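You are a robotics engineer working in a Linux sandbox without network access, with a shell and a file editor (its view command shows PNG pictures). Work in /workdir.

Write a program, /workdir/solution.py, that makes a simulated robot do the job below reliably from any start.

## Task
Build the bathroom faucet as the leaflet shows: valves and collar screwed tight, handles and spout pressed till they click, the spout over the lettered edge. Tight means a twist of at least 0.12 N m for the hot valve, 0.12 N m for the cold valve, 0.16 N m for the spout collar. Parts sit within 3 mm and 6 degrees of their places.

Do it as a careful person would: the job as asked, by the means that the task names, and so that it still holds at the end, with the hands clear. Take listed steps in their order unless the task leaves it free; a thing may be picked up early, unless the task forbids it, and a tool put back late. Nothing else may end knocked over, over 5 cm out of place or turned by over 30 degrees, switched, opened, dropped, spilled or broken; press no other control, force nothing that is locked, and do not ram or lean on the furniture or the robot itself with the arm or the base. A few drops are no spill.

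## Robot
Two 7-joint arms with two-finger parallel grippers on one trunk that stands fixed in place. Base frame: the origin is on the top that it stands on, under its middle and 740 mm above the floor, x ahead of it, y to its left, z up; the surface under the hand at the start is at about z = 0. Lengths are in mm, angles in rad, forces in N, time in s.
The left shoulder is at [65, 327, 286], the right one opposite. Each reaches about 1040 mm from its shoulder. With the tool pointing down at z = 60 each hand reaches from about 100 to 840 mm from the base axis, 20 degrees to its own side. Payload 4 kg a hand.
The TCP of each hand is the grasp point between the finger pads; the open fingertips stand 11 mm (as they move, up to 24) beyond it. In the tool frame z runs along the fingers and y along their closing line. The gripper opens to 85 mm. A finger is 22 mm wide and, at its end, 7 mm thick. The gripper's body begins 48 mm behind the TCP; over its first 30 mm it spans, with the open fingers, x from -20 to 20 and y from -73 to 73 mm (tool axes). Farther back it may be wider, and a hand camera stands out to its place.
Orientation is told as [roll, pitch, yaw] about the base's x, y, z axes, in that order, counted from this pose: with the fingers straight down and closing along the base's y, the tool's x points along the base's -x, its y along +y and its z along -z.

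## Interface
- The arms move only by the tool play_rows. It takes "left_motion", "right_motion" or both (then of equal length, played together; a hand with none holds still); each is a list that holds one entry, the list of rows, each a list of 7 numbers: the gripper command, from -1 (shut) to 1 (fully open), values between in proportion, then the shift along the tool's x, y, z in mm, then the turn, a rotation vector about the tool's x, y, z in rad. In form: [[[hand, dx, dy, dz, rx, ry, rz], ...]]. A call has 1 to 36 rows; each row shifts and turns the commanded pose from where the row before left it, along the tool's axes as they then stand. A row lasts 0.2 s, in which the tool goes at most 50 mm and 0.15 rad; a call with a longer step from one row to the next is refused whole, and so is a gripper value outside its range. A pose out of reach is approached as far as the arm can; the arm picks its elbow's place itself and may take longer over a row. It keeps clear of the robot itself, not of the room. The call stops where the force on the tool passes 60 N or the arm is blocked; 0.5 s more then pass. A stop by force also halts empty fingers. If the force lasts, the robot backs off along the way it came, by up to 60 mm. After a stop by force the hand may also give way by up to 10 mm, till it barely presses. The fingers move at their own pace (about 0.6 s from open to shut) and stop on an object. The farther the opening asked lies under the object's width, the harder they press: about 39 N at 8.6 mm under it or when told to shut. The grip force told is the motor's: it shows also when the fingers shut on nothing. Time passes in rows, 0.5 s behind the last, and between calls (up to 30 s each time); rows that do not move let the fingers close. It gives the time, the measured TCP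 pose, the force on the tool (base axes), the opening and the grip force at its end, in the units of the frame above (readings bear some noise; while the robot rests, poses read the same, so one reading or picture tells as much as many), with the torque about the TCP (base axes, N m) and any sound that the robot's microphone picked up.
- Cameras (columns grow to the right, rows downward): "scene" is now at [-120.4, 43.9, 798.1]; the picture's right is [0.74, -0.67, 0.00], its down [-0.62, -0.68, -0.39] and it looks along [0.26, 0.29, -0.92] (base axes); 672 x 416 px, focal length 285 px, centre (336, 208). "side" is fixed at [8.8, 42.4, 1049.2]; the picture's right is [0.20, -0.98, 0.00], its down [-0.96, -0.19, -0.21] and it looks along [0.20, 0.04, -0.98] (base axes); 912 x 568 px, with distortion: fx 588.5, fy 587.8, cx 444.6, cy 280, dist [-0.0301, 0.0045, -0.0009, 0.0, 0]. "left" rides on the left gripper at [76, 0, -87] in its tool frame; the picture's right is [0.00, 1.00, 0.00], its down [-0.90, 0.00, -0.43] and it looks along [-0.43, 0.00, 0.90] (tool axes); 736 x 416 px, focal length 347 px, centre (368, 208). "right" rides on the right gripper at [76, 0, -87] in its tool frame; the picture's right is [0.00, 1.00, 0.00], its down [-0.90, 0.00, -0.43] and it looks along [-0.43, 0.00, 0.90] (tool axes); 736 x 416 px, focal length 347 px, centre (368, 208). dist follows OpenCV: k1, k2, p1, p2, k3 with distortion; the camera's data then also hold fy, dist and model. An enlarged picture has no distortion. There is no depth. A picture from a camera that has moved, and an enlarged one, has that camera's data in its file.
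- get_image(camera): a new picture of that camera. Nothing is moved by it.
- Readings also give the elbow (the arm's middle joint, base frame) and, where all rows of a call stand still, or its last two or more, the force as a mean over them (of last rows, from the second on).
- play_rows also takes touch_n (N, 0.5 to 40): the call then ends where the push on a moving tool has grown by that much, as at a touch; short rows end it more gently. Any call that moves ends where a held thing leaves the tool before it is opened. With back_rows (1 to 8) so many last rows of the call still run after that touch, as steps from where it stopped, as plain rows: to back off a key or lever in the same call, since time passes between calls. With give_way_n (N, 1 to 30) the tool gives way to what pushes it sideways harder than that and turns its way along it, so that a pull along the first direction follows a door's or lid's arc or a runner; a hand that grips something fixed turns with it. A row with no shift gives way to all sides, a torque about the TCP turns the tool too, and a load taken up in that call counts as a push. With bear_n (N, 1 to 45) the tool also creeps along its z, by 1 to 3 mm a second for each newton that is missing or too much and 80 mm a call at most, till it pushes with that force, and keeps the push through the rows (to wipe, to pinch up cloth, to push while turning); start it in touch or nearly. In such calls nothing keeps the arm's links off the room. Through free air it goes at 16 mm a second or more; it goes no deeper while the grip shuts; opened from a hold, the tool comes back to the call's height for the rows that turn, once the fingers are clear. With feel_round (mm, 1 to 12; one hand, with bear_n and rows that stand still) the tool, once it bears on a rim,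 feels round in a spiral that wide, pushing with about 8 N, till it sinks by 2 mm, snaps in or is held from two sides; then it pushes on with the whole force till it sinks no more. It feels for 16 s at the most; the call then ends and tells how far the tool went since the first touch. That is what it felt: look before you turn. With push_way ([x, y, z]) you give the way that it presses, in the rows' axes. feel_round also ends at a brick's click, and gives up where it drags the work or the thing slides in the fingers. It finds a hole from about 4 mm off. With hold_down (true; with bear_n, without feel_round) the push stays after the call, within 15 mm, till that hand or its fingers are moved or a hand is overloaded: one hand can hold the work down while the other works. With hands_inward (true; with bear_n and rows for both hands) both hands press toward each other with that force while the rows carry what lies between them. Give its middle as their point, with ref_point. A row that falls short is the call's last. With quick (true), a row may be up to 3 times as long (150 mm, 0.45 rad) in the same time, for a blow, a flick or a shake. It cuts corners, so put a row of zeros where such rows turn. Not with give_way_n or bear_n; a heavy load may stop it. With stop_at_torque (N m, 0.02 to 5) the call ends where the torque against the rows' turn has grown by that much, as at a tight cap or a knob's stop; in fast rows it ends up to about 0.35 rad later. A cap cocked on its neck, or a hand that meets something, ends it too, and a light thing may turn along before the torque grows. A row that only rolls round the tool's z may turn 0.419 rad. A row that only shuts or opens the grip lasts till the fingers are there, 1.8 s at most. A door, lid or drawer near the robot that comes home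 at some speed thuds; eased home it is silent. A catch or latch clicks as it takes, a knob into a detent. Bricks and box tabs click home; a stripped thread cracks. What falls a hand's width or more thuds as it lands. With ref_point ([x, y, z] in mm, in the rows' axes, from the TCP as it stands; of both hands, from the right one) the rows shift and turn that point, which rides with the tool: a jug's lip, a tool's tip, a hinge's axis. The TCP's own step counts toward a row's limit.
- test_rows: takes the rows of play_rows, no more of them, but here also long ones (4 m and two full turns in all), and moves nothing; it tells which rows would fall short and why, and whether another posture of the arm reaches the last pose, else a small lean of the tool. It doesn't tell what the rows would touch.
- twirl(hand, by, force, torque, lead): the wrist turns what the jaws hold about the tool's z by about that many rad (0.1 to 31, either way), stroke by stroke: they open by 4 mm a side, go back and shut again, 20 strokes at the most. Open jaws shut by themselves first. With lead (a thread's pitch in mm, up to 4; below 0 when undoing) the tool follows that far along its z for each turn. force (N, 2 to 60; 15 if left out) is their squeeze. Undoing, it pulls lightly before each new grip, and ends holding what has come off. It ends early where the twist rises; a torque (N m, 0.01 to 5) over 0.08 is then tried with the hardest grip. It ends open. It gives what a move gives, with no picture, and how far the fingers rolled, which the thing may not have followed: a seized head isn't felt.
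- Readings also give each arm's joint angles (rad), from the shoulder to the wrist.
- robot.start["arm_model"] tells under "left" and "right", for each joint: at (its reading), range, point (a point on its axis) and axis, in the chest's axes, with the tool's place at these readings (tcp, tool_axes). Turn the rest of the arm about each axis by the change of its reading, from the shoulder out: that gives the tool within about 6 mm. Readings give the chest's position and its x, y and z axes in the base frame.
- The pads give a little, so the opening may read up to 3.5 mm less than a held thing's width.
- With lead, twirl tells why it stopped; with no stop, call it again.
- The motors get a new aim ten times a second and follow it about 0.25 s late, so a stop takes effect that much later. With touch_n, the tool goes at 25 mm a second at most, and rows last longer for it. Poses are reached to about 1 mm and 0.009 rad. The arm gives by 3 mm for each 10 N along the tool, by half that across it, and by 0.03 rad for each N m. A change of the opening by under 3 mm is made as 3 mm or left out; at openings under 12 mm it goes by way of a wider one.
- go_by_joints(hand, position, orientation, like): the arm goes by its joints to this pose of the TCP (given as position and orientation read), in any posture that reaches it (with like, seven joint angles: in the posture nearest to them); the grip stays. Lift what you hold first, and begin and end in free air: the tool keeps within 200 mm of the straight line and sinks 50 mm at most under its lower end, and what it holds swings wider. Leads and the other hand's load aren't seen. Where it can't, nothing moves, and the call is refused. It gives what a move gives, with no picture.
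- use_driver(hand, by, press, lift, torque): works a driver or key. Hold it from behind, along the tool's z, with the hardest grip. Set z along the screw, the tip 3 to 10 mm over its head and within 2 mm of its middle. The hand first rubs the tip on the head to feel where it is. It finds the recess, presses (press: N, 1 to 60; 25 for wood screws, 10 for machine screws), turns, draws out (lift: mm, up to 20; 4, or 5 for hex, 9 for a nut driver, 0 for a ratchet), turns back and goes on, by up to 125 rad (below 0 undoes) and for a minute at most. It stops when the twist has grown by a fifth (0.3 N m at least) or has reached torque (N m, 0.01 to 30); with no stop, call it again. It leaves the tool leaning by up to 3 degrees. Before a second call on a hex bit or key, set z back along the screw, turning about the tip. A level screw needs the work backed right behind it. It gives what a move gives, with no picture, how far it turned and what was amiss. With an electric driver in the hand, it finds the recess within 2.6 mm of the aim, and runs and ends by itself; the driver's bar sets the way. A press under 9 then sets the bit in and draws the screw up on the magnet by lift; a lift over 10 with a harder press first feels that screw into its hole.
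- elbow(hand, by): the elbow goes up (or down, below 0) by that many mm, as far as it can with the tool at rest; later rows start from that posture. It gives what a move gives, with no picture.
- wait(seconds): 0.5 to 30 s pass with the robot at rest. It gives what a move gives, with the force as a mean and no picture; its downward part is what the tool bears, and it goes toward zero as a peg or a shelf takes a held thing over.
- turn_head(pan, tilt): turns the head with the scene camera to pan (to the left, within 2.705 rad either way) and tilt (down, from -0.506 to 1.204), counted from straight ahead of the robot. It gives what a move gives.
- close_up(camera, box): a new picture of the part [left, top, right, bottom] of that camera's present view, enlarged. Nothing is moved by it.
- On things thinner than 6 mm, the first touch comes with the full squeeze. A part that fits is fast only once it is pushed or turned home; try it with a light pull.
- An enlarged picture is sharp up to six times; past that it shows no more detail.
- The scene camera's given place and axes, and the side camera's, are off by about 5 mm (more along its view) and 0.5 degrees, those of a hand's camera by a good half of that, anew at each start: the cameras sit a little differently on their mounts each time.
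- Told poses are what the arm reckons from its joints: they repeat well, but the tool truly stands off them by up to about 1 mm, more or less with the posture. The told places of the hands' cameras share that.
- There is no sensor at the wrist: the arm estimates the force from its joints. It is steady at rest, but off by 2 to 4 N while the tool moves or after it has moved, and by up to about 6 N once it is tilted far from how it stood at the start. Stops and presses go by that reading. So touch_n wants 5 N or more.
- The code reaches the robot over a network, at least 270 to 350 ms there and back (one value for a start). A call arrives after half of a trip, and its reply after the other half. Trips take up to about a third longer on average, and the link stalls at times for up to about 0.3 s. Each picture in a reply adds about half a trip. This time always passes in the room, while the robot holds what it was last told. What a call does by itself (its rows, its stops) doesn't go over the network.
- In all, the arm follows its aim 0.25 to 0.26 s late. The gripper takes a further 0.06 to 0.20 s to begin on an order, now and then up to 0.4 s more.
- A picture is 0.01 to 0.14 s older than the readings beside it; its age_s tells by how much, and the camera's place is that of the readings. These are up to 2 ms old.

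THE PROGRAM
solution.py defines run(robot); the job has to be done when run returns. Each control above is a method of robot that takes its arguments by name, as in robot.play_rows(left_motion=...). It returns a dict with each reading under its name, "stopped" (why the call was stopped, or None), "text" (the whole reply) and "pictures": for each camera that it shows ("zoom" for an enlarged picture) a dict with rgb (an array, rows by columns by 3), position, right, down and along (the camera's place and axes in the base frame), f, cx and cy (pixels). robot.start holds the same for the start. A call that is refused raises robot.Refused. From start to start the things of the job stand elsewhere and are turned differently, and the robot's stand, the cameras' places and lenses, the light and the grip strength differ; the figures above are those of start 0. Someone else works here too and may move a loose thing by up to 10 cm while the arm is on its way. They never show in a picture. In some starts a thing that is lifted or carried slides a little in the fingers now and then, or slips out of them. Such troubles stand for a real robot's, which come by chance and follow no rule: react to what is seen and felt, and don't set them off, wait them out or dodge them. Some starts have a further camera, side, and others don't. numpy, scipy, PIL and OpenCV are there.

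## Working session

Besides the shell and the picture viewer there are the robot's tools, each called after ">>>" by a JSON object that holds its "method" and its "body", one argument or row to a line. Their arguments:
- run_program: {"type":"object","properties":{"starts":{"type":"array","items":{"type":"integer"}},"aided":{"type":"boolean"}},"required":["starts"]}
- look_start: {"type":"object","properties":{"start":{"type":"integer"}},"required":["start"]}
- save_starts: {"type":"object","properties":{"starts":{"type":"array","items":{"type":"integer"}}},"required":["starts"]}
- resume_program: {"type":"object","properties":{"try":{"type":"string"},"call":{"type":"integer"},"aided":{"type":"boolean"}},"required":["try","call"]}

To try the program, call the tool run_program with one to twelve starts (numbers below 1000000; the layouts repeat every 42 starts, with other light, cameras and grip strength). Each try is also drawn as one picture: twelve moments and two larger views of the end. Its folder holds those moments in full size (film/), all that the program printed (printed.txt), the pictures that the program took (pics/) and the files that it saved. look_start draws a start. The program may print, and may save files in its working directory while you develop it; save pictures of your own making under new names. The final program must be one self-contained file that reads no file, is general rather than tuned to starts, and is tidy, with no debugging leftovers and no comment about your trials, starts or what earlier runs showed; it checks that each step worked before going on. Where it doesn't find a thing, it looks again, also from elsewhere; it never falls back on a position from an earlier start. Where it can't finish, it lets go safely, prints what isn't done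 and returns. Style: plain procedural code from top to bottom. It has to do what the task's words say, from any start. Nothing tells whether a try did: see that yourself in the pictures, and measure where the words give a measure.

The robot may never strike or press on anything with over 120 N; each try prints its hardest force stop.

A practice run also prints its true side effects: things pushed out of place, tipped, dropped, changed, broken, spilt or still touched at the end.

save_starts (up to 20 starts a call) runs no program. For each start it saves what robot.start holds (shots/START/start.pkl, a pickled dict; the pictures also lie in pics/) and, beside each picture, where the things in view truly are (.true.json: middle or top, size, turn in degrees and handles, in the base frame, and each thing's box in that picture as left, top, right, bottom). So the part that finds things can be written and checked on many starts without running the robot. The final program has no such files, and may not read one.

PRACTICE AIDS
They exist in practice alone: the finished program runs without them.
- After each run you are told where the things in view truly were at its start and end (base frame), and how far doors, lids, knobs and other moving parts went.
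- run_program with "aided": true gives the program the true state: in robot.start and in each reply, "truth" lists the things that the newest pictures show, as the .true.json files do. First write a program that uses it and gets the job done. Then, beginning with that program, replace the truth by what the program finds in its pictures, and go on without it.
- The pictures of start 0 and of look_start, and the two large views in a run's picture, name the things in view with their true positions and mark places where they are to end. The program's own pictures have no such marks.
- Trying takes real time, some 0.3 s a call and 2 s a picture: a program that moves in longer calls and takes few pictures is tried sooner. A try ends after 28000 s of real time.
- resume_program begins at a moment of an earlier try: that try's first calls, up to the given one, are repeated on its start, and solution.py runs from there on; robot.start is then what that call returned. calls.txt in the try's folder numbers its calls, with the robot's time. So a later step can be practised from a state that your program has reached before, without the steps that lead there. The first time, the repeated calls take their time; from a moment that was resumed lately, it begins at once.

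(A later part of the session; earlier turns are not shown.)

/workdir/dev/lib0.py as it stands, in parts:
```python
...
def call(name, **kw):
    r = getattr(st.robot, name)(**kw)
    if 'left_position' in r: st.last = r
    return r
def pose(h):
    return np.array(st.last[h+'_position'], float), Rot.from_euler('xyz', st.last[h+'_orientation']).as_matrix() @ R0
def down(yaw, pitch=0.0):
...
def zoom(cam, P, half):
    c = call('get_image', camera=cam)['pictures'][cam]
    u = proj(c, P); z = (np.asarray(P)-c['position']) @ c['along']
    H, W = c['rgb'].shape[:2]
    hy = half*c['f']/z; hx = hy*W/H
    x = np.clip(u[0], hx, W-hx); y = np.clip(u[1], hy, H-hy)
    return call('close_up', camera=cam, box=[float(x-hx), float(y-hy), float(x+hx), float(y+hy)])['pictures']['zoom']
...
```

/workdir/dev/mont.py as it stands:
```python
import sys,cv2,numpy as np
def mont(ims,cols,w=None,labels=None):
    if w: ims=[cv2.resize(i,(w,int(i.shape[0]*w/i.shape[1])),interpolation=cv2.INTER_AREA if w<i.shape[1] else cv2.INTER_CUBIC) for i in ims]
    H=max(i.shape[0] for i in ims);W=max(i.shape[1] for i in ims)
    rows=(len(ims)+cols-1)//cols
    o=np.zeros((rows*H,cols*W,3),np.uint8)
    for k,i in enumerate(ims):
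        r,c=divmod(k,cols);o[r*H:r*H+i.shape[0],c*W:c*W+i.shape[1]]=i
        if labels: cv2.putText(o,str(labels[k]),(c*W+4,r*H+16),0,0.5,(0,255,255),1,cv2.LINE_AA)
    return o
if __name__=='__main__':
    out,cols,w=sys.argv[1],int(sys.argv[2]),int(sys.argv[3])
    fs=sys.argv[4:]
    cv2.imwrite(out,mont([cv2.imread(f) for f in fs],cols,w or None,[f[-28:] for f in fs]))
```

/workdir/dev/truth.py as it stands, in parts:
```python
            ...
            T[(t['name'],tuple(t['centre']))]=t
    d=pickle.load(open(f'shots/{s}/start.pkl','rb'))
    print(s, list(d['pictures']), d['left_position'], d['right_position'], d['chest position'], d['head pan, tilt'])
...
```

View /workdir/view/a.png

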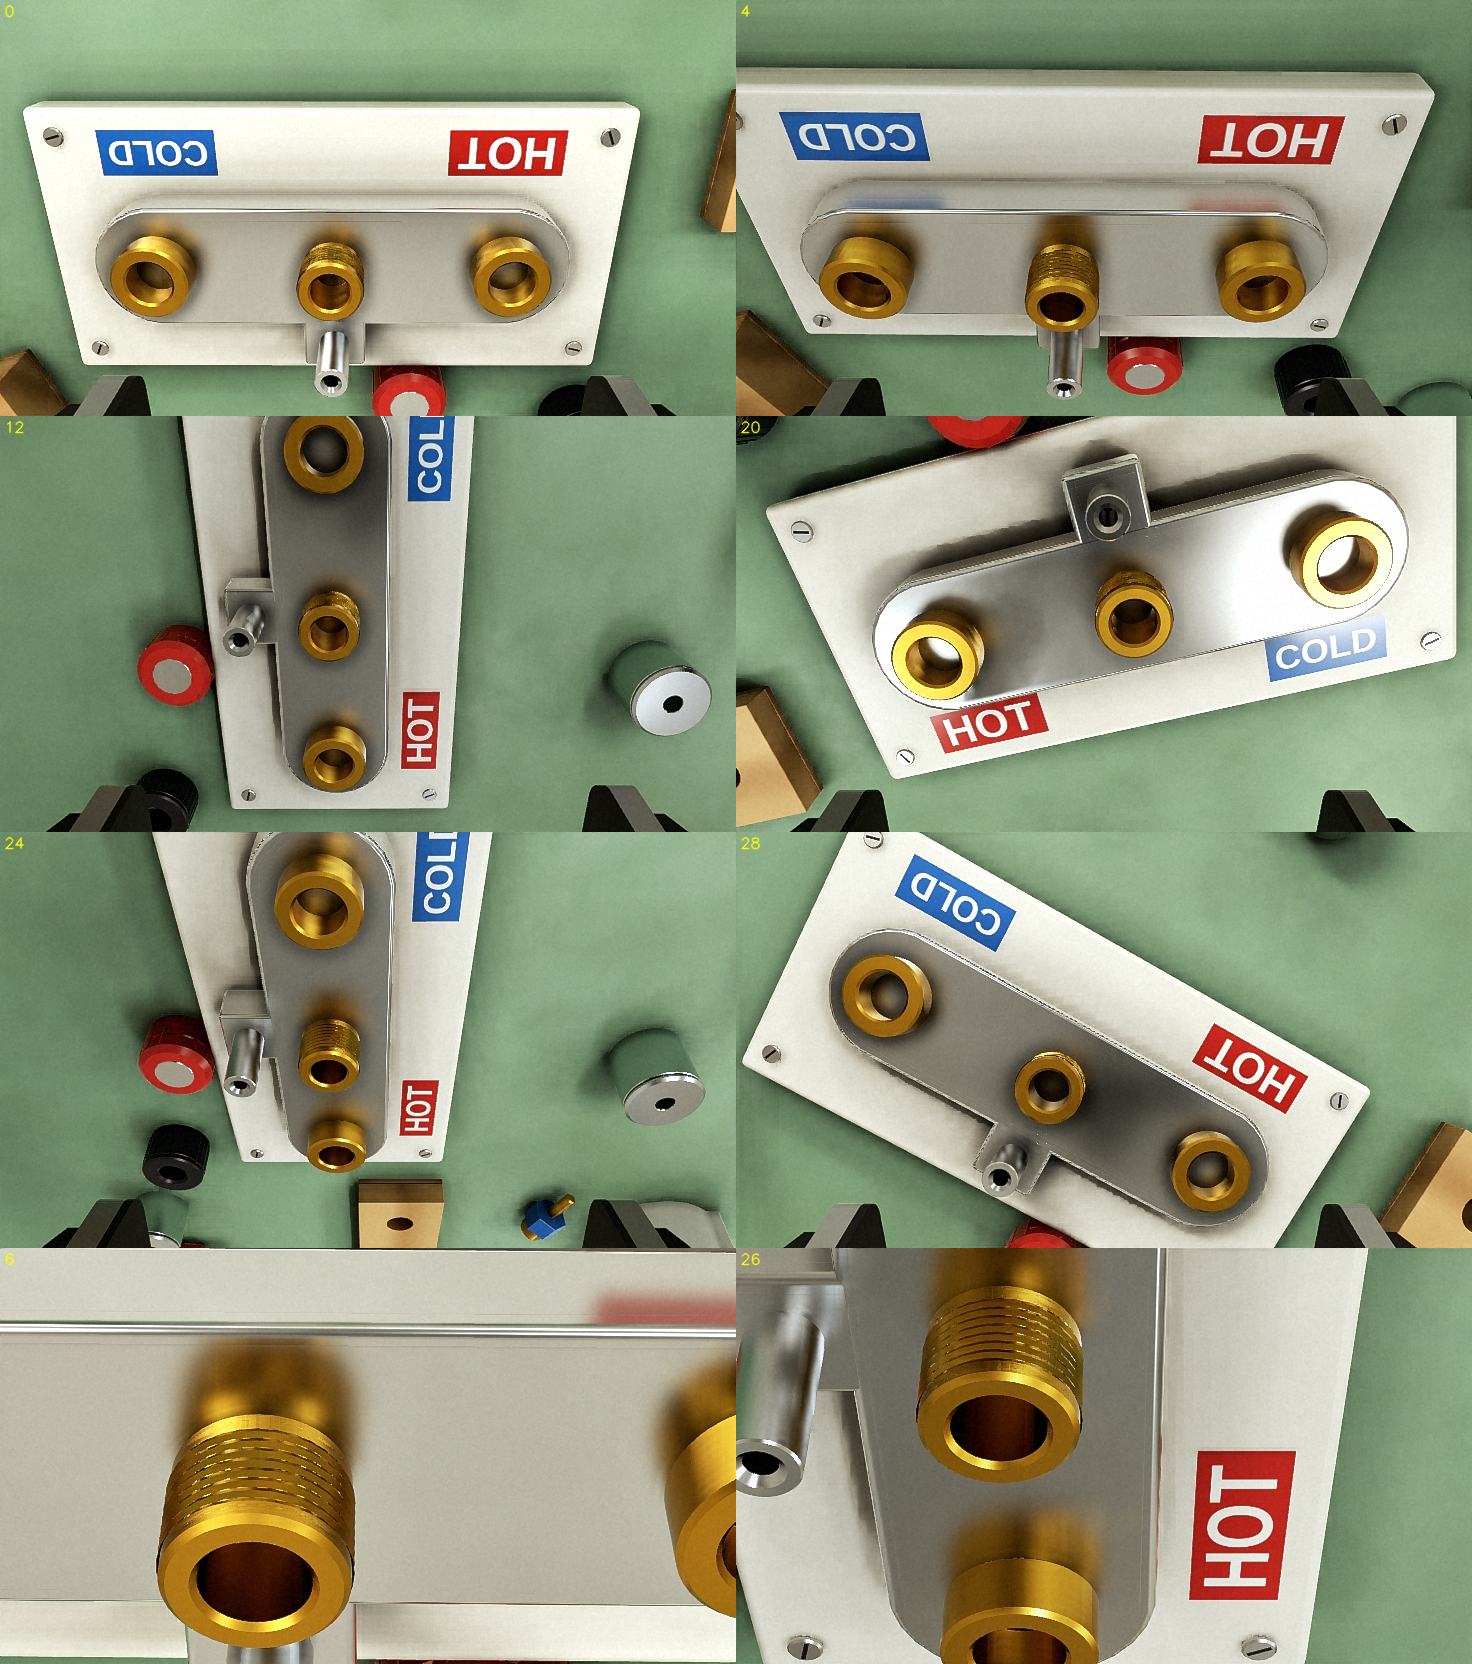

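View /workdir/view/b.png

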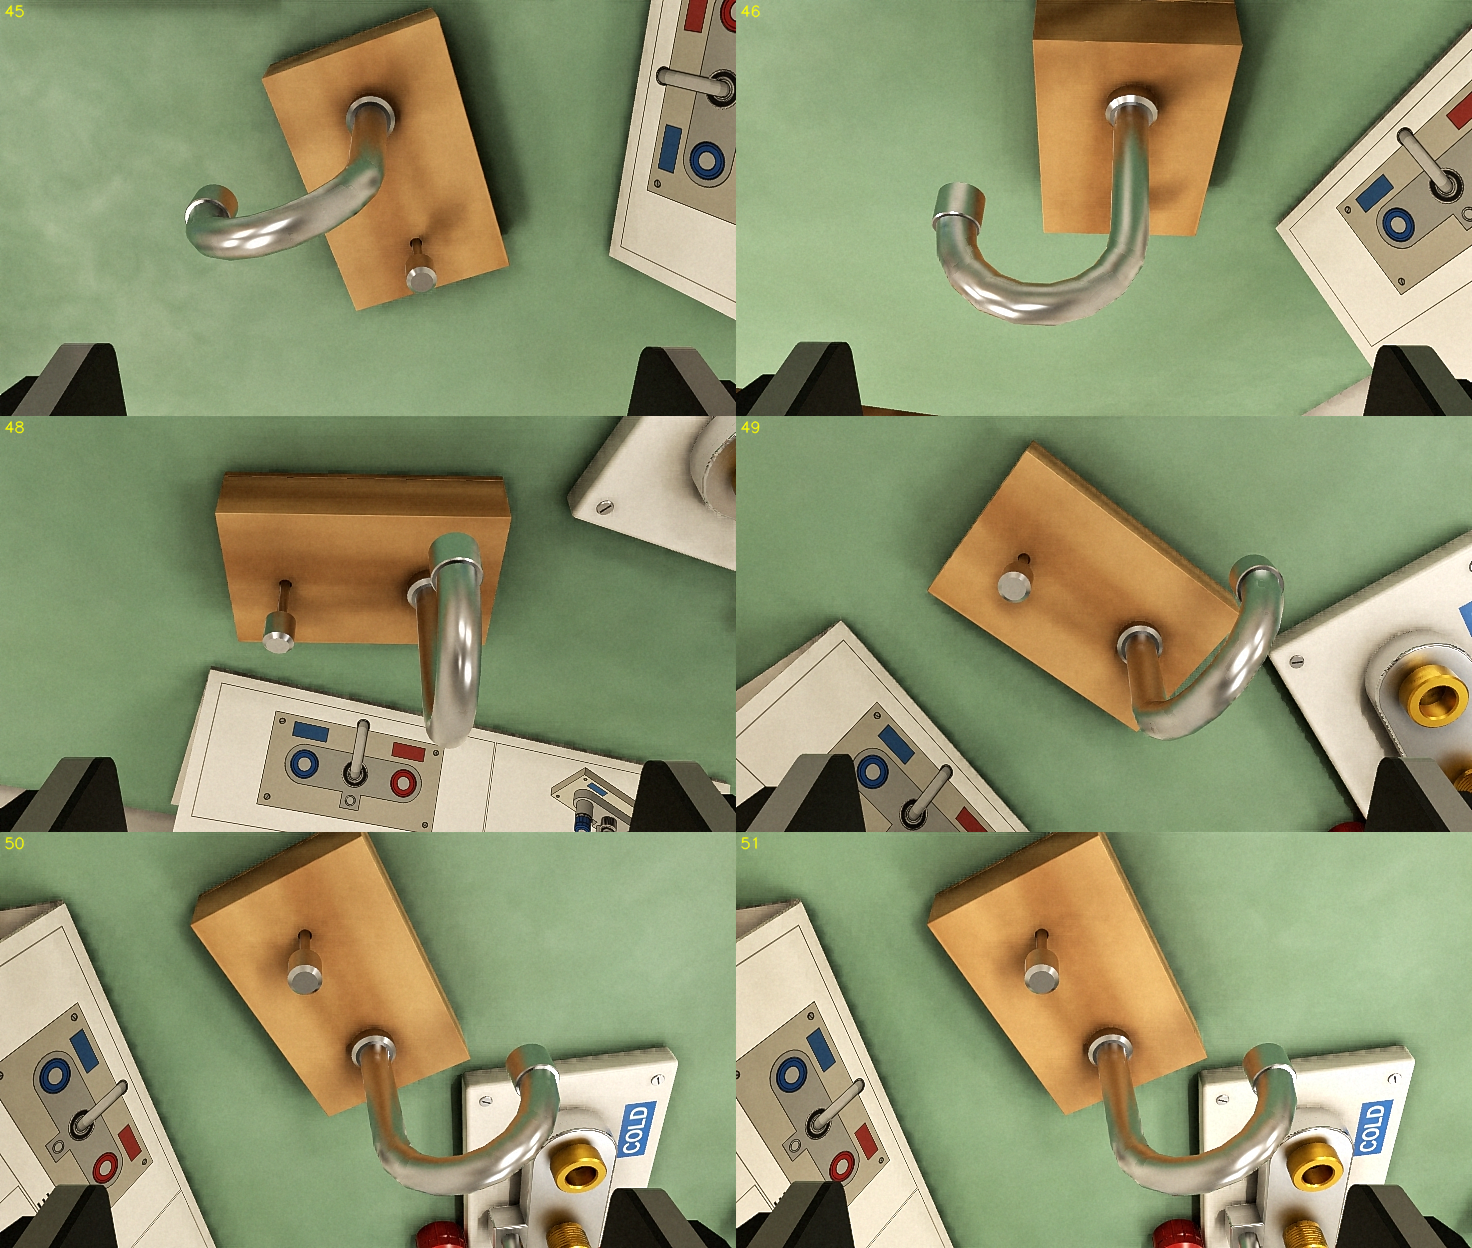

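```bash
cd /workdir; cat > dev/g1.py <<'E'
import pickle,numpy as np
from scipy.spatial.transform import Rotation as Rot
from scipy.optimize import least_squares
np.set_printoptions(precision=3,suppress=True,linewidth=160)
D=pickle.load(open('dev/geo1.pkl','rb'))
for h in('left','right'):
    A=[]
    for d in D:
        if d['h']!=h: continue
        c=d['pic'];p,R=d['pose'];Rc=np.stack([c['right'],c['down'],c['along']],1)
        M=R.T@Rc
        A.append([*(R.T@(c['position']-p)),*Rot.from_matrix(M).as_euler('xyz')*1000])
    A=np.array(A);print(h,A.mean(0),A.std(0))
print([ (np.stack([d['pic'][k] for k in('right','down','along')])[2],d['pic']['position']) for d in D[:4]])
for s in (0,1,2,3,4,5):
    d=pickle.load(open(f'shots/{s}/start.pkl','rb'))
    for h in('left','right'):
        c=d['pictures'][h];R=Rot.from_euler('xyz',d[h+'_orientation']).as_matrix()@np.diag([-1,1,-1])
        print(s,h,R.T@(c['position']-d[h+'_position']),R.T@c['along'],c['f'],c['cx'],c['cy'],c['rgb'].shape,end=' | ')
    c=d['pictures']['scene'];print(c['f'],c['rgb'].shape)
obs={0:((0,0),dict(c0=(95,130),c1=(214,130),c2=(218,176),c3=(103,175),h1=(450,130),h0=(569,130),h3=(562,175),h2=(448,176),fc=(23,107),fh=(641,107),bh=(594,365),bc=(83,365),pc=(150,281),pm=(331,289),ph=(512,281),t=(331,381),s0=(53,137),s1=(610,138),s2=(573,349),s3=(100,348))),
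28:((736,832),dict(c0=(911,855),c1=(1017,908),c2=(999,952),c3=(895,897),h1=(1212,1024),h0=(1308,1073),h3=(1285,1113),h2=(1193,1066),pc=(883,996),pm=(1049,1089),ph=(1211,1175),t=(1000,1178),fh=(1371,1089),bc=(742,1061),s1=(1339,1101),s3=(772,1054))),
4:((736,0),dict(c0=(779,112),c1=(921,114),c2=(930,161),c3=(799,160),h1=(1204,115),h0=(1346,116),h3=(1327,164),h2=(1198,163),pc=(863,286),pm=(1062,301),ph=(1262,289),t=(1064,386),fh=(1436,91),s1=(1394,124),s2=(1319,325),s3=(822,321))),
12:((0,416),dict(h2=(402,692),h1=(440,692),h0=(435,768),h3=(401,769),pc=(324,452),pm=(328,632),ph=(335,764),t=(240,639),fh=(448,807),bh=(232,808),s1=(429,794),s2=(249,795))),
20:((736,416),dict(ph=(935,657),pm=(1134,621),pc=(1347,557),t=(1108,517),bh=(766,508),fh=(894,778),s2=(802,531),s1=(905,756),s0=(1431,640))),
24:((0,832),dict(pc=(318,906),pm=(329,1066),ph=(336,1155),t=(240,1084),h2=(402,1080),h1=(439,1080),h0=(431,1135),h3=(399,1135)))}
names=sorted({k for o,v in obs.values() for k in v})
def res(x):
    out=[]
    dR=Rot.from_rotvec(x[3:6]).as_matrix()
    for i,(o,v) in obs.items():
        c=D[i]['pic'];Rc=np.stack([c['right'],c['down'],c['along']],1)
        C=c['position']+Rc@x[:3];Rc=Rc@dR
        for k,uv in v.items():
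            j=names.index(k);q=(x[6+3*j:9+3*j]-C)@Rc
            out+=[c['cx']+c['f']*q[0]/q[2]-(uv[0]-o[0]),c['cy']+c['f']*q[1]/q[2]-(uv[1]-o[1])]
    return np.r_[out,x[:3]/3,x[3:6]/.005]
x=least_squares(res,np.r_[np.zeros(6),np.tile([285,95,40.],len(names))]).x
print(x[:6],np.std(res(x)))
P={k:x[6+3*j:9+3*j] for j,k in enumerate(names)}
print(P['pm'])
for k in names: print(k,(P[k]-P['pm']*[1,1,0]).round(1))
E
python3 dev/g1.py
```

```text
left [  76.522   -0.302  -86.72  -444.584    0.644 1571.952] [0.63  0.706 0.408 1.946 1.478 2.078]
right [  76.935    0.074  -87.059 -444.519    0.12  1571.226] [0.609 1.229 0.288 2.443 1.332 1.798]
[(array([ 0.429,  0.001, -0.903]), array([189. ,  94. , 274.7])), (array([ 0.429,  0.001, -0.903]), array([189. ,  94.1, 274.7])), (array([ 0.429,  0.001, -0.903]), array([189. ,  94.1, 274.7])), (array([ 0.429,  0.001, -0.903]), array([189. ,  94.1, 274.7]))]
0 left [ 76.926  -0.381 -86.755] [-0.43   0.     0.903] 346.6 368.0 208.0 (416, 736, 3) | 0 right [ 76.6   0.7 -86.8] [-0.43   0.001  0.903] 346.6 368.0 208.0 (416, 736, 3) | 285.4 (416, 672, 3)
1 left [ 76.574  -0.8   -86.947] [-0.431  0.001  0.902] 346.6 368.0 208.0 (416, 736, 3) | 1 right [ 77.626  -0.456 -86.755] [-0.429  0.002  0.903] 346.6 368.0 208.0 (416, 736, 3) | 257.4 (416, 672, 3)
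2 left [ 75.826   0.178 -86.752] [-0.431 -0.     0.903] 346.6 368.0 208.0 (416, 736, 3) | 2 right [ 75.598  -1.151 -87.1  ] [-0.43  -0.001  0.903] 346.6 368.0 208.0 (416, 736, 3) | 291.6 (416, 672, 3)
3 left [ 77.128   0.291 -86.754] [-0.43  -0.001  0.903] 346.6 368.0 208.0 (416, 736, 3) | 3 right [ 76.026   1.1   -87.252] [-0.43  -0.     0.903] 346.6 368.0 208.0 (416, 736, 3) | 291.7 (416, 672, 3)
4 left [ 77.147   0.127 -86.693] [-0.431 -0.002  0.902] 346.6 368.0 208.0 (416, 736, 3) | 4 right [ 76.203   1.248 -87.4  ] [-0.43  -0.002  0.903] 346.6 368.0 208.0 (416, 736, 3) | 301.5 (416, 672, 3)
5 left [ 75.773  -0.4   -86.649] [-0.432  0.     0.902] 346.6 368.0 208.0 (416, 736, 3) | 5 right [ 76.425  -1.175 -87.551] [-0.43  -0.     0.903] 346.6 368.0 208.0 (416, 736, 3) | 341.5 (416, 672, 3)
[-0.207 -0.719  0.216  0.004  0.002 -0.004] 0.8334136190841908
[301.629  79.97   57.296]
bc [  62.3 -127.5   20.9]
bh [ 64.1 130.1  17. ]
c0 [ -54.7 -101.3   17.5]
c1 [-56.7 -49.4  22.2]
c2 [-36.6 -49.5  20.9]
c3 [-35.5 -99.9  18.9]
fc [-443.7  989.8 2027. ]
fh [-65.  129.5  17. ]
h0 [-56.2  99.9  19.1]
h1 [-55.7  50.   19. ]
h2 [-35.3  50.9  18.2]
h3 [-36.2  99.4  19.4]
pc [  0.9 -75.8  49.1]
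ph [ 0.2 75.4 50. ]
pm [ 0.   0.  57.3]
s0 [ -52.6 -118.4   19.3]
s1 [-53.  118.2  19.4]
s2 [ 52.8 118.1  19.9]
s3 [  53.  -117.6   19.9]
t [38.  -0.1 67.4]
```

```bash
cd /workdir; cat > dev/g2.py <<'E'
import pickle,numpy as np
from scipy.spatial.transform import Rotation as Rot
np.set_printoptions(precision=2,suppress=True,linewidth=160)
D=pickle.load(open('dev/geo1.pkl','rb'))
M0=Rot.from_euler('xyz',[-.4445,0,np.pi/2]).as_matrix()
for i,d in enumerate(D):
    if d['tag']=='port' and i>8: continue
    c=d['pic'];p,R=d['pose'];Rc=np.stack([c['right'],c['down'],c['along']],1)
    R2=Rc@M0.T
    print(i,d['h'],p,'dpos',c['position']-p-R@[76.5,0,-87],'dpos2',c['position']-p-R2@[76.5,0,-87],'drot',Rot.from_matrix(R2@R.T).as_rotvec()*1000, np.round(Rot.from_matrix(R@np.diag([-1,1,-1])).as_euler('xyz'),2))
E
python3 dev/g2.py
```

```text
0 left [264.6  94.9 188.1] dpos [ 1.25 -0.88 -0.09] dpos2 [ 0.84 -0.81 -0.46] drot [0.21 4.71 0.61] [ 0. -0. -0.]
1 left [264.6  94.9 188.1] dpos [ 1.25 -0.78 -0.09] dpos2 [ 0.85 -0.72 -0.45] drot [0.23 4.58 0.51] [ 0. -0. -0.]
2 left [264.6  94.9 188.1] dpos [ 1.25 -0.78 -0.09] dpos2 [ 0.85 -0.72 -0.45] drot [0.23 4.58 0.51] [ 0. -0. -0.]
3 left [264.6  94.9 188.1] dpos [ 1.25 -0.78 -0.09] dpos2 [ 0.85 -0.72 -0.45] drot [0.23 4.58 0.51] [ 0. -0. -0.]
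4 left [241.4  95.  152.6] dpos [ 0.33 -0.84  0.2 ] dpos2 [ 0.31 -0.87  0.16] drot [ 0.29  0.34 -0.48] [-0.  -0.3  0. ]
5 left [241.4  95.  152.6] dpos [ 0.33 -0.84  0.1 ] dpos2 [ 0.3  -0.86  0.05] drot [ 0.5   0.48 -0.57] [-0.  -0.3  0. ]
6 left [241.4  95.  152.6] dpos [ 0.33 -0.84  0.1 ] dpos2 [ 0.3  -0.87  0.05] drot [ 0.46  0.48 -0.61] [-0.  -0.3  0. ]
7 left [241.4  95.  152.6] dpos [ 0.33 -0.84  0.1 ] dpos2 [ 0.3  -0.86  0.05] drot [ 0.5   0.48 -0.52] [-0.  -0.3  0. ]
8 left [269.9  81.2 187.6] dpos [-0.12 -0.83 -0.8 ] dpos2 [-0.16 -0.65 -0.72] drot [ 3.46  1.57 -1.99] [-0.   0.   0.7]
12 left [284.4  57.3 224.3] dpos [ 0.04 -0.49 -0.76] dpos2 [ 0.28 -0.36 -0.64] drot [ 1.55  0.62 -3.9 ] [ 0.   -0.01  1.57]
16 left [304.4  72.2 205.3] dpos [-0.14 -0.72 -0.65] dpos2 [ 0.06 -0.49 -0.61] drot [ 1.05 -0.41 -2.79] [ 0.  -0.   2.3]
20 left [297.6  92.7 169. ] dpos [-0.15 -1.05  0.17] dpos2 [-0.03 -0.68  0.15] drot [ 0.93 -0.44 -4.  ] [0.  0.  2.9]
24 left [284.4 -11.5 195.1] dpos [-0.43 -0.86  0.16] dpos2 [-0.2  -0.85  0.19] drot [ 0.26 -0.07 -2.21] [-0.   -0.4   1.57]
28 left [305.5 106.3 187.6] dpos [ 0.05 -1.43 -0.43] dpos2 [ 0.02 -1.06 -0.36] drot [3.16 0.07 0.69] [-0.   0.3  0.5]
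32 left [269.2 107.5 187.9] dpos [ 0.04 -1.2  -0.18] dpos2 [ 0.16 -0.86 -0.3 ] drot [2.2  0.14 2.56] [ 0.    0.01 -0.71]
36 left [302.7  96.2 106.2] dpos [ 0.22 -0.52 -0.45] dpos2 [ 0.5  -0.5  -0.22] drot [ 0.83 -3.08 -0.76] [-0.  0.  0.]
40 right [264.6  94.9 187.7] dpos [-1.03 -0.35 -0.15] dpos2 [-1.1  -0.21 -0.2 ] drot [1.36 0.74 0.46] [ 0. -0. -0.]
41 right [268.6  81.6 187.4] dpos [-1.36 -0.19 -0.05] dpos2 [-1.29 -0.14  0.03] drot [ 1.44 -0.05 -1.25] [ 0.  -0.   0.7]
42 right [284.5  56.9 223.7] dpos [-1.32  0.37 -0.15] dpos2 [-1.01  0.37 -0.17] drot [-0.16 -0.89 -2.96] [ 0.   -0.    1.57]
43 right [270.  108.8 187.7] dpos [-1.77 -0.57  0.5 ] dpos2 [-1.51 -0.17  0.45] drot [ 2.5  -1.26  3.12] [-0.01  0.   -0.7 ]
44 right [284.6 116.5 188.4] dpos [-1.59 -0.33  0.05] dpos2 [-1.31 -0.38  0.1 ] drot [-0.66 -0.31  3.29] [-0.    0.   -1.57]
45 right [419.8 -81.5 290.3] dpos [-1.32  0.08 -0.35] dpos2 [-1.24 -0.1  -0.21] drot [-1.96 -1.35 -0.47] [ 0.    0.   -1.57]
46 right [364.2   7.8 236.5] dpos [-1.27 -0.55  0.08] dpos2 [-1.46 -0.44 -0.38] drot [ 3.88  1.7  -1.15] [ 0.01 -0.51 -1.2 ]
47 right [ 364.7 -136.2  289.8] dpos [-1.36 -0.14 -0.03] dpos2 [-1.25 -0.28  0.06] drot [-0.71 -1.21 -0.98] [ 0.01  0.   -0.  ]
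48 right [ 291.9 -183.5  251.7] dpos [-0.59  0.72  0.57] dpos2 [-0.73  0.35  0.01] drot [-2.96  4.61 -2.3 ] [ 0.   -0.4   0.35]
49 right [ 390.8 -181.9  289.2] dpos [-1.78 -0.06 -0.08] dpos2 [-1.45  0.    0.11] drot [ 1.2  -2.89 -1.24] [0.   0.01 1.  ]
50 right [ 429.  -231.3  262.7] dpos [-1.45  0.33 -0.01] dpos2 [-1.29  0.52  0.28] drot [ 3.17  0.19 -1.8 ] [ 0.06 -0.24  1.43]
51 right [ 428.9 -231.8  261.5] dpos [-1.44 -0.35  0.38] dpos2 [-1.41 -0.3   0.45] drot [ 0.77  0.63 -0.68] [ 0.06 -0.25  1.43]
```

```bash
cd /workdir; cat > dev/vis0.py <<'E'
import math, numpy as np, cv2
from scipy.spatial.transform import Rotation as Rot
UP=np.array([0,0,1.])
def unit(v):
    v=np.asarray(v,float); return v/np.linalg.norm(v,axis=-1,keepdims=True)
def rot(v): return cv2.Rodrigues(np.asarray(v,float))[0]
def view_of(pic):
    A=np.stack([pic['right'],pic['down'],pic['along']],1); u,_,w=np.linalg.svd(A)
    img=cv2.GaussianBlur(pic['rgb'].astype(np.float32),(0,0),0.9)
    return dict(at=np.array(pic['position'],float),axes=u@w,f=pic['f'],c=np.array([pic['cx']-.5,pic['cy']-.5]),img=img,rgb=pic['rgb'])
def shifted(v,d):
    return dict(v,at=v['at']+v['axes']@d[:3],axes=v['axes']@rot(d[3:6]))
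def project(v,P):
    q=(P-v['at'])@v['axes']
    return v['c']+v['f']*q[...,:2]/np.maximum(q[...,2:],1.0)
def ring(c,r,n=48,axis=UP,a0=0,a1=2*math.pi,ref=None):
    e1=unit(np.cross(axis,[0.3,0.9,0.1])) if ref is None else unit(ref-axis*(ref@axis)); e2=np.cross(axis,e1)
    a=a0+(a1-a0)*(np.arange(n)[:,None]+.5)/n
    return c+r*(np.cos(a)*e1+np.sin(a)*e2), -np.sin(a)*e1+np.cos(a)*e2
def line(a,b,n=12):
    a=np.asarray(a,float);b=np.asarray(b,float)
    return a+(b-a)*(np.arange(n)[:,None]+.5)/n, np.tile(unit(b-a),(n,1))
def join(cs): return np.concatenate([c[0] for c in cs]),np.concatenate([c[1] for c in cs])
def find_edges(v,P,T,reach):
    uv=project(v,P); t=unit(project(v,P+.2*T)-uv+1e-9); n=t[:,::-1]*[1,-1]
    scale=v['f']/np.maximum((P-v['at'])@v['axes'][:,2],1)
    K=int(max(3,reach*np.median(scale)))+1
    s=np.arange(-K-1,K+2)
    prof=0
    for k in(-1.5,0,1.5):
        m=(uv[:,None]+s[None,:,None]*n[:,None]+k*t[:,None]).astype(np.float32)
        prof=prof+cv2.remap(v['img'],m[...,0],m[...,1],cv2.INTER_LINEAR,borderMode=cv2.BORDER_REPLICATE)/3
    g=np.linalg.norm(prof[:,2:]-prof[:,:-2],axis=2)/2
    peak=(g[:,1:-1]>=g[:,2:])&(g[:,1:-1]>=g[:,:-2])
    sc=peak*np.sqrt(g[:,1:-1])*np.exp(-.5*(s[2:-2]/(.7*K))**2)
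    j=sc.argmax(1)+1;i=np.arange(len(j))
    a,b,c=g[i,j-1],g[i,j],g[i,j+1]
    off=s[1:-1][j]+.5*(a-c)/np.minimum(a-2*b+c,-1e-6)
    H,W=v['img'].shape[:2]
    inside=(uv[:,0]>2)&(uv[:,0]<W-3)&(uv[:,1]>2)&(uv[:,1]<H-3)
    w=inside*(sc.max(1)>0)*np.clip((b-2)/6,0,1)
    return uv+n*np.clip(off,-K,K)[:,None],n,w,scale,inside
def fit(curves,x0,sigma,reaches=(3,2,1.2,.8,.5,.5),prior=None):
    x=np.array(x0,float);sigma=np.array(sigma,float);prior=x.copy() if prior is None else prior
    for reach in reaches:
        E=[find_edges(v,P,T,reach) for v,P,T in curves(x)]
        def res(x): return np.concatenate([((project(v,P)-e[0])*e[1]).sum(1)/e[3] for (v,P,T),e in zip(curves(x),E)])
        w0=np.concatenate([e[2] for e in E]);r0=res(x)
        J=np.stack([(res(x+np.eye(len(x))[k]*sigma[k]*1e-3)-r0)*1e3 for k in range(len(x))],1)
        d=np.zeros(len(x))
        for c in(1,.6,.4,.3,.3):
            w=w0/(1+((r0+J@d)/(c*reach))**2)**2/(.3*reach+.15)**2
            H=J.T@(J*w[:,None])+np.eye(len(x))
            d=-np.linalg.solve(H,J.T@(w*r0)+(x-prior)/sigma)
        x=x+d*sigma
    r=r0+J@d;inside=np.concatenate([e[4] for e in E])
    good=(w0>.3)&(abs(r)<.3)
    return x,dict(good=good.sum()/max(inside.sum(),1),rms=np.sqrt(np.mean(r[good]**2)),sd=np.sqrt(np.diag(np.linalg.inv(H)))*sigma,r=r,w=w0)
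def draw(v,P,k=1,col=(255,0,255),im=None):
    if im is None: im=cv2.resize(v['rgb'][...,::-1],None,fx=k,fy=k,interpolation=cv2.INTER_CUBIC)
    for u in (project(v,P)+.5)*k-.5:
        if abs(u).max()<1e4: cv2.circle(im,(int(u[0]*16),int(u[1]*16)),12,col,-1,cv2.LINE_AA,4)
    return im
E
cat > dev/g3.py <<'E'
import pickle,sys
sys.path.insert(0,'dev')
from vis0 import *
from mont import mont
np.set_printoptions(precision=2,suppress=True,linewidth=170)
D=pickle.load(open('dev/geo1.pkl','rb'))
M0=Rot.from_euler('xyz',[-.4445,0,np.pi/2]).as_matrix()
G=dict(zl=18.5,lx0=-56,lx1=-36,ly0=50,ly1=100,py=75,pz=49,pr1=10.2,pr2=14.8,mz=57,mr1=8.5,mr2=11.5,tx=38,tz=67,tr1=4.5,tr2=5.5,sx=53,sy=118,sz=19.5,sr=4)
K=list(G)
def plate(g,only=None):
    cs=[]
    for s in(1,-1):
        c=[(g['lx0'],s*g['ly0'],g['zl']),(g['lx1'],s*g['ly0'],g['zl']),(g['lx1'],s*g['ly1'],g['zl']),(g['lx0'],s*g['ly1'],g['zl'])]
        cs+=[line(c[i],c[(i+1)%4],(8,20)[i%2]) for i in range(4)]
        cs+=[ring(np.array([0,s*g['py'],g['pz']]),g[k],32) for k in('pr1','pr2')]
    cs+=[ring(np.array([0,0,g['mz']]),g[k],32) for k in('mr1','mr2')]
    cs+=[ring(np.array([g['tx'],0,g['tz']]),g[k],16) for k in('tr1','tr2')]
    return join(cs)
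ids=[i for i,d in enumerate(D) if d['tag']!='spout' and d['h']=='left']
for mode in('cam','tool'):
    V={i:view_of(D[i]['pic']) for i in ids}
    if mode=='tool':
        for i in ids:
            p,R=D[i]['pose'];V[i].update(at=p+R@[76.5,0,-87],axes=R@M0)
    def curves(x):
        P,T=plate(dict(zip(K,x[9:])));R=rot([0,0,x[2]])
        P=P@R.T+[x[0],x[1],0];T=T@R.T
        return [(shifted(V[i],x[3:9]),P,T) for i in ids]
    x0=np.r_[301.6,80+(mode=='tool')*.7,0,-.2,-.7,.2,.004,.002,-.004,list(G.values())]
    x,info=fit(curves,x0,np.r_[5,5,.05,3,3,3,.01,.01,.01,np.ones(len(K))*1.],(1.5,1,1,.7,.5,.5,.5))
    print(mode,x[:3],x[3:6],x[6:9]*1000,{k:round(float(a),2) for k,a in zip(K,x[9:])},info['good'],info['rms'])
    if mode=='cam':
        pickle.dump((x,K),open('dev/g3.pkl','wb'))
        cs=curves(x)
        cv2.imwrite('view/a.png',mont([draw(*cs[i][:2]) for i in (0,2,7,26,29,38)],2))
        # per-pose free
        P,T=cs[0][1:]
        for i0 in range(0,40,4):
            def c2(y): return [(dict(cs[i][0],at=cs[i][0]['at']+y[:3],axes=rot(y[3:])@cs[i][0]['axes']),P,T) for i in range(i0,i0+4)]
            y,inf=fit(c2,np.zeros(6),[2,2,2,.01,.01,.01],(.7,.5,.4,.4))
            p,R=D[i0]['pose'];v=V[i0]
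            print(i0,y[:3],y[3:]*1000,'| tool-cam',p+R@[76.5,0,-87]-v['at'],Rot.from_matrix(R@M0@v['axes'].T).as_rotvec()*1000,round(inf['good'],2),round(inf['rms'],3))
E
python3 dev/g3.py
```

```text
cam [301.73  79.96   0.01] [-0.65 -1.63 -0.38] [ 1.09  4.57 -6.87] {'zl': 19.13, 'lx0': -56.13, 'lx1': -36.2, 'ly0': 50.27, 'ly1': 100.38, 'py': 75.28, 'pz': 51.95, 'pr1': 9.48, 'pr2': 16.04, 'mz': 59.74, 'mr1': 8.12, 'mr2': 13.27, 'tx': 38.46, 'tz': 65.71, 'tr1': 3.52, 'tr2': 5.58, 'sx': 53.0, 'sy': 118.0, 'sz': 19.5, 'sr': 4.0} 0.8082345402114707 0.1253300024971298
0 [0.01 0.57 0.25] [-2.98  0.11 -0.58] | tool-cam [-1.25  0.88  0.09] [-0.21 -4.71 -0.61] 0.88 0.089
4 [-0.1   0.12 -0.2 ] [-0.52 -0.89 -0.43] | tool-cam [-0.33  0.84 -0.2 ] [-0.29 -0.34  0.48] 0.87 0.095
8 [-0.35  0.15  0.07] [-0.5  -1.25  0.24] | tool-cam [0.12 0.83 0.8 ] [-3.46 -1.57  1.99] 0.84 0.084
12 [-0.38  0.11  0.48] [-1.4  -0.89 -0.51] | tool-cam [-0.04  0.49  0.76] [-1.55 -0.62  3.9 ] 0.81 0.09
16 [-0.05  0.35  0.44] [-1.12 -0.52 -0.84] | tool-cam [0.14 0.72 0.65] [-1.05  0.41  2.79] 0.84 0.083
20 [-0.12  0.1   0.32] [-0.76 -1.19 -0.75] | tool-cam [ 0.15  1.05 -0.17] [-0.93  0.44  4.  ] 0.86 0.089
24 [ 0.42  0.4  -0.08] [-0.86  2.08  0.03] | tool-cam [ 0.43  0.86 -0.16] [-0.26  0.07  2.21] 0.86 0.103
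28 [-0.98  0.39  0.27] [-2.18 -3.76  0.4 ] | tool-cam [-0.05  1.43  0.43] [-3.16 -0.07 -0.69] 0.86 0.086
32 [-0.22  0.85  0.01] [-2.57 -0.74  0.04] | tool-cam [-0.04  1.2   0.18] [-2.2  -0.14 -2.56] 0.88 0.093
36 [-0.12  0.59 -0.33] [-2.46 -0.47 -0.27] | tool-cam [-0.22  0.52  0.45] [-0.83  3.08  0.76] 0.92 0.097
tool [301.59  80.56   0.01] [-0.25 -0.88  2.41] [ 5.08  2.71 -8.61] {'zl': 18.98, 'lx0': -55.64, 'lx1': -35.91, 'ly0': 49.65, 'ly1': 99.11, 'py': 74.4, 'pz': 51.59, 'pr1': 9.43, 'pr2': 15.83, 'mz': 58.98, 'mr1': 8.21, 'mr2': 12.74, 'tx': 38.02, 'tz': 66.25, 'tr1': 3.23, 'tr2': 5.54, 'sx': 53.0, 'sy': 118.0, 'sz': 19.5, 'sr': 4.0} 0.6462498000959539 0.14843519751273365
```

View /workdir/view/a.png

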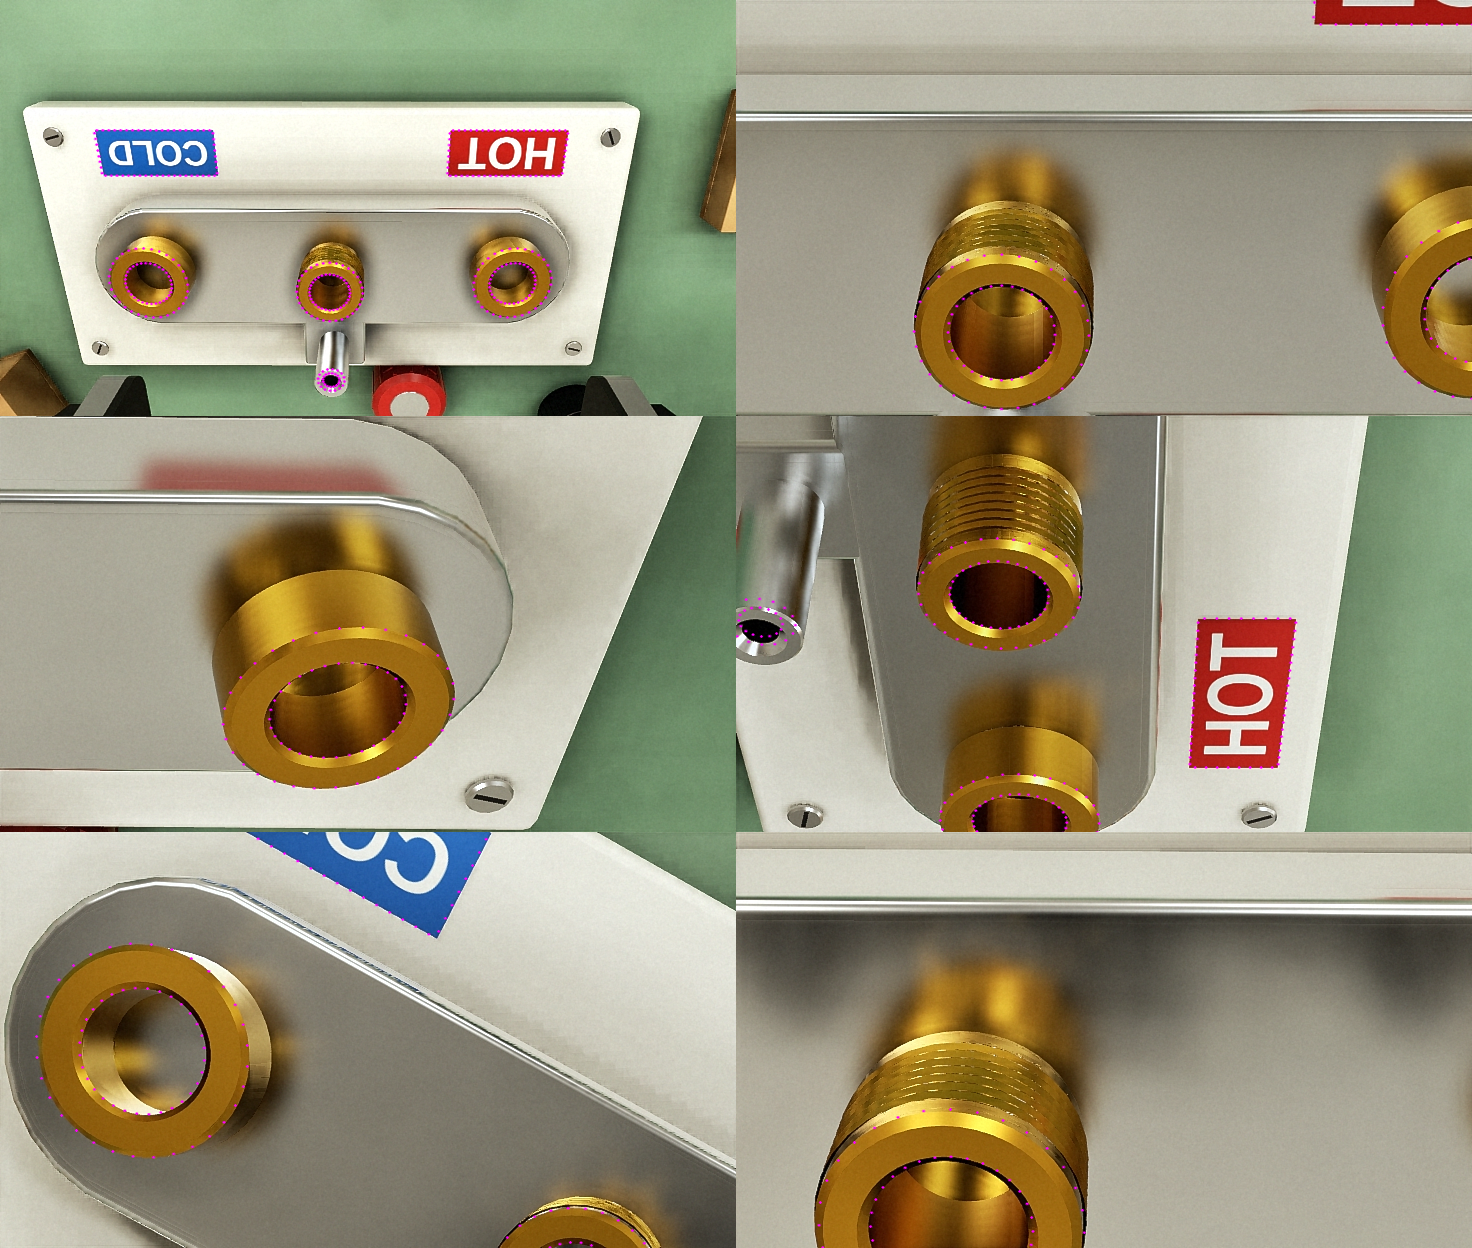

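```bash
cd /workdir; cat > dev/g4.py <<'E'
import pickle,sys
sys.path.insert(0,'dev')
from vis0 import *
from mont import mont
np.set_printoptions(precision=2,suppress=True,linewidth=170)
D=pickle.load(open('dev/geo1.pkl','rb'))
G=dict(lx0=-56,lx1=-36,ly0=50,ly1=100,pz=52.2,pr1=10.6,pr2=14.8,pz0=51,pr0=9.4,pz3=51,pr3=16,mz=60,mr1=9.2,mr2=11.8,mz0=58.8,mr0=8,mz3=58.8,mr3=13,tx=38,tz=71,tr1=4.6,tr2=5.8,tz0=69,tr0=3,sx=53,sy=118,sz=19.8,sr=4,dz=38)
K=list(G);ZL=18.2
def plate(g):
    cs=[]
    for s in(1,-1):
        c=[(g['lx0'],s*g['ly0'],ZL),(g['lx1'],s*g['ly0'],ZL),(g['lx1'],s*g['ly1'],ZL),(g['lx0'],s*g['ly1'],ZL)]
        cs+=[line(c[i],c[(i+1)%4],(8,20)[i%2]) for i in range(4)]
        cs+=[ring(np.array([0,s*75,g[z]]),g[k],24) for z,k in(('pz','pr1'),('pz','pr2'),('pz0','pr0'),('pz3','pr3'))]
        cs+=[ring(np.array([t*g['sx'],s*g['sy'],g['sz']]),g['sr'],10) for t in(1,-1)]
    cs+=[ring(np.array([0,0,g[z]]),g[k],24) for z,k in(('mz','mr1'),('mz','mr2'),('mz0','mr0'),('mz3','mr3'))]
    cs+=[ring(np.array([g['tx'],0,g[z]]),g[k],16) for z,k in(('tz','tr1'),('tz','tr2'),('tz0','tr0'))]
    return join(cs)
ids=list(range(40))
x3,_=pickle.load(open('dev/g3.pkl','rb'))
V={i:shifted(view_of(D[i]['pic']),x3[3:9]) for i in ids}
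R=rot([0,0,x3[2]]);t=np.array([x3[0],x3[1],.9])
for v in V.values(): v['at']=R.T@(v['at']-t);v['axes']=R.T@v['axes']
g=np.array(list(G.values()),float)
for it in range(6):
    P,T=plate(dict(zip(K,g)))
    for i0 in range(0,40,4):
        def c2(y): return [(dict(V[i],at=V[i]['at']+y[:3],axes=rot(y[3:])@V[i]['axes']),P,T) for i in range(i0,i0+4)]
        y,inf=fit(c2,np.zeros(6),[2,2,2,.01,.01,.01],(.6,.4,.4))
        for i,c in zip(range(i0,i0+4),c2(y)): V[i]=c[0]
    def curves(x):
        P,T=plate(dict(zip(K,x)));return [(V[i],P,T) for i in ids]
    g,info=fit(curves,g,np.ones(len(K)),(.9,.6,.4) if it<3 else (.4,.3))
print({k:round(float(a),2) for k,a in zip(K,g)},info['good'],info['rms'])
cs=curves(g)
pickle.dump({i:(V[i]['at'],V[i]['axes']) for i in ids},open('dev/g4.pkl','wb'))
def crop(i,c,half):
    v=V[i];u=project(v,np.array(c,float));im=draw(v,cs[i][1],3)
    im=cv2.copyMakeBorder(im,300,300,300,300,0);x,y=(u*3+300).astype(int)
    return im[y-half:y+half,x-half:x+half]
cv2.imwrite('view/a.png',mont([crop(i,(38,0,70),200) for i in (26,14,30,22)]+[crop(i,(0,75,52),200) for i in (24,12,28,20)],4))
# manual back-projection helper
def tri(obs):
    A=0;b=0
    for i,(u,w) in obs.items():
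        v=V[i];d=unit(v['axes']@np.r_[(np.array([u,w])-v['c'])/v['f'],1]);M=np.eye(3)-np.outer(d,d);A=A+M;b=b+M@v['at']
    return np.linalg.solve(A,b)
print('corner fh',tri({0:(641,107),28:(635,257),4:(700,91),12:(448,391),20:(158,362)}))
print('deck/back block corner',tri({20:(327,61),12:(226,175),24:(220,187)}))
for i,u in((0,(331,209)),(4,(326,213))):
    v=V[i];d=v['axes']@np.r_[(np.array(u)-v['c'])/v['f'],1]
    print([(z,(v['at']+d*(z-v['at'][2])/d[2]).round(1)) for z in(34,36,38,40)])
E
python3 dev/g4.py
```

```text
{'lx0': -55.93, 'lx1': -36.04, 'ly0': 50.1, 'ly1': 100.0, 'pz': 52.07, 'pr1': 10.45, 'pr2': 14.99, 'pz0': 50.99, 'pr0': 9.45, 'pz3': 50.99, 'pr3': 15.99, 'mz': 60.07, 'mr1': 8.95, 'mr2': 12.29, 'mz0': 58.97, 'mr0': 7.95, 'mz3': 58.99, 'mr3': 13.3, 'tx': 39.25, 'tz': 68.25, 'tr1': 5.55, 'tr2': 5.55, 'tz0': 69.25, 'tr0': 2.45, 'sx': 52.95, 'sy': 117.98, 'sz': 19.68, 'sr': 3.61, 'dz': 38.0} 0.8270873675817291 0.07208599129878894
corner fh [-64.85 129.58  15.78]
deck/back block corner [52.54  4.96 16.6 ]
[(34, array([-26.2,  -0.2,  34. ])), (36, array([-27.,  -0.,  36.])), (38, array([-27.7,   0.1,  38. ])), (40, array([-28.4,   0.2,  40. ]))]
[(34, array([-24. ,  -0.1,  34. ])), (36, array([-25.5,   0. ,  36. ])), (38, array([-27. ,   0.2,  38. ])), (40, array([-28.6,   0.4,  40. ]))]
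```

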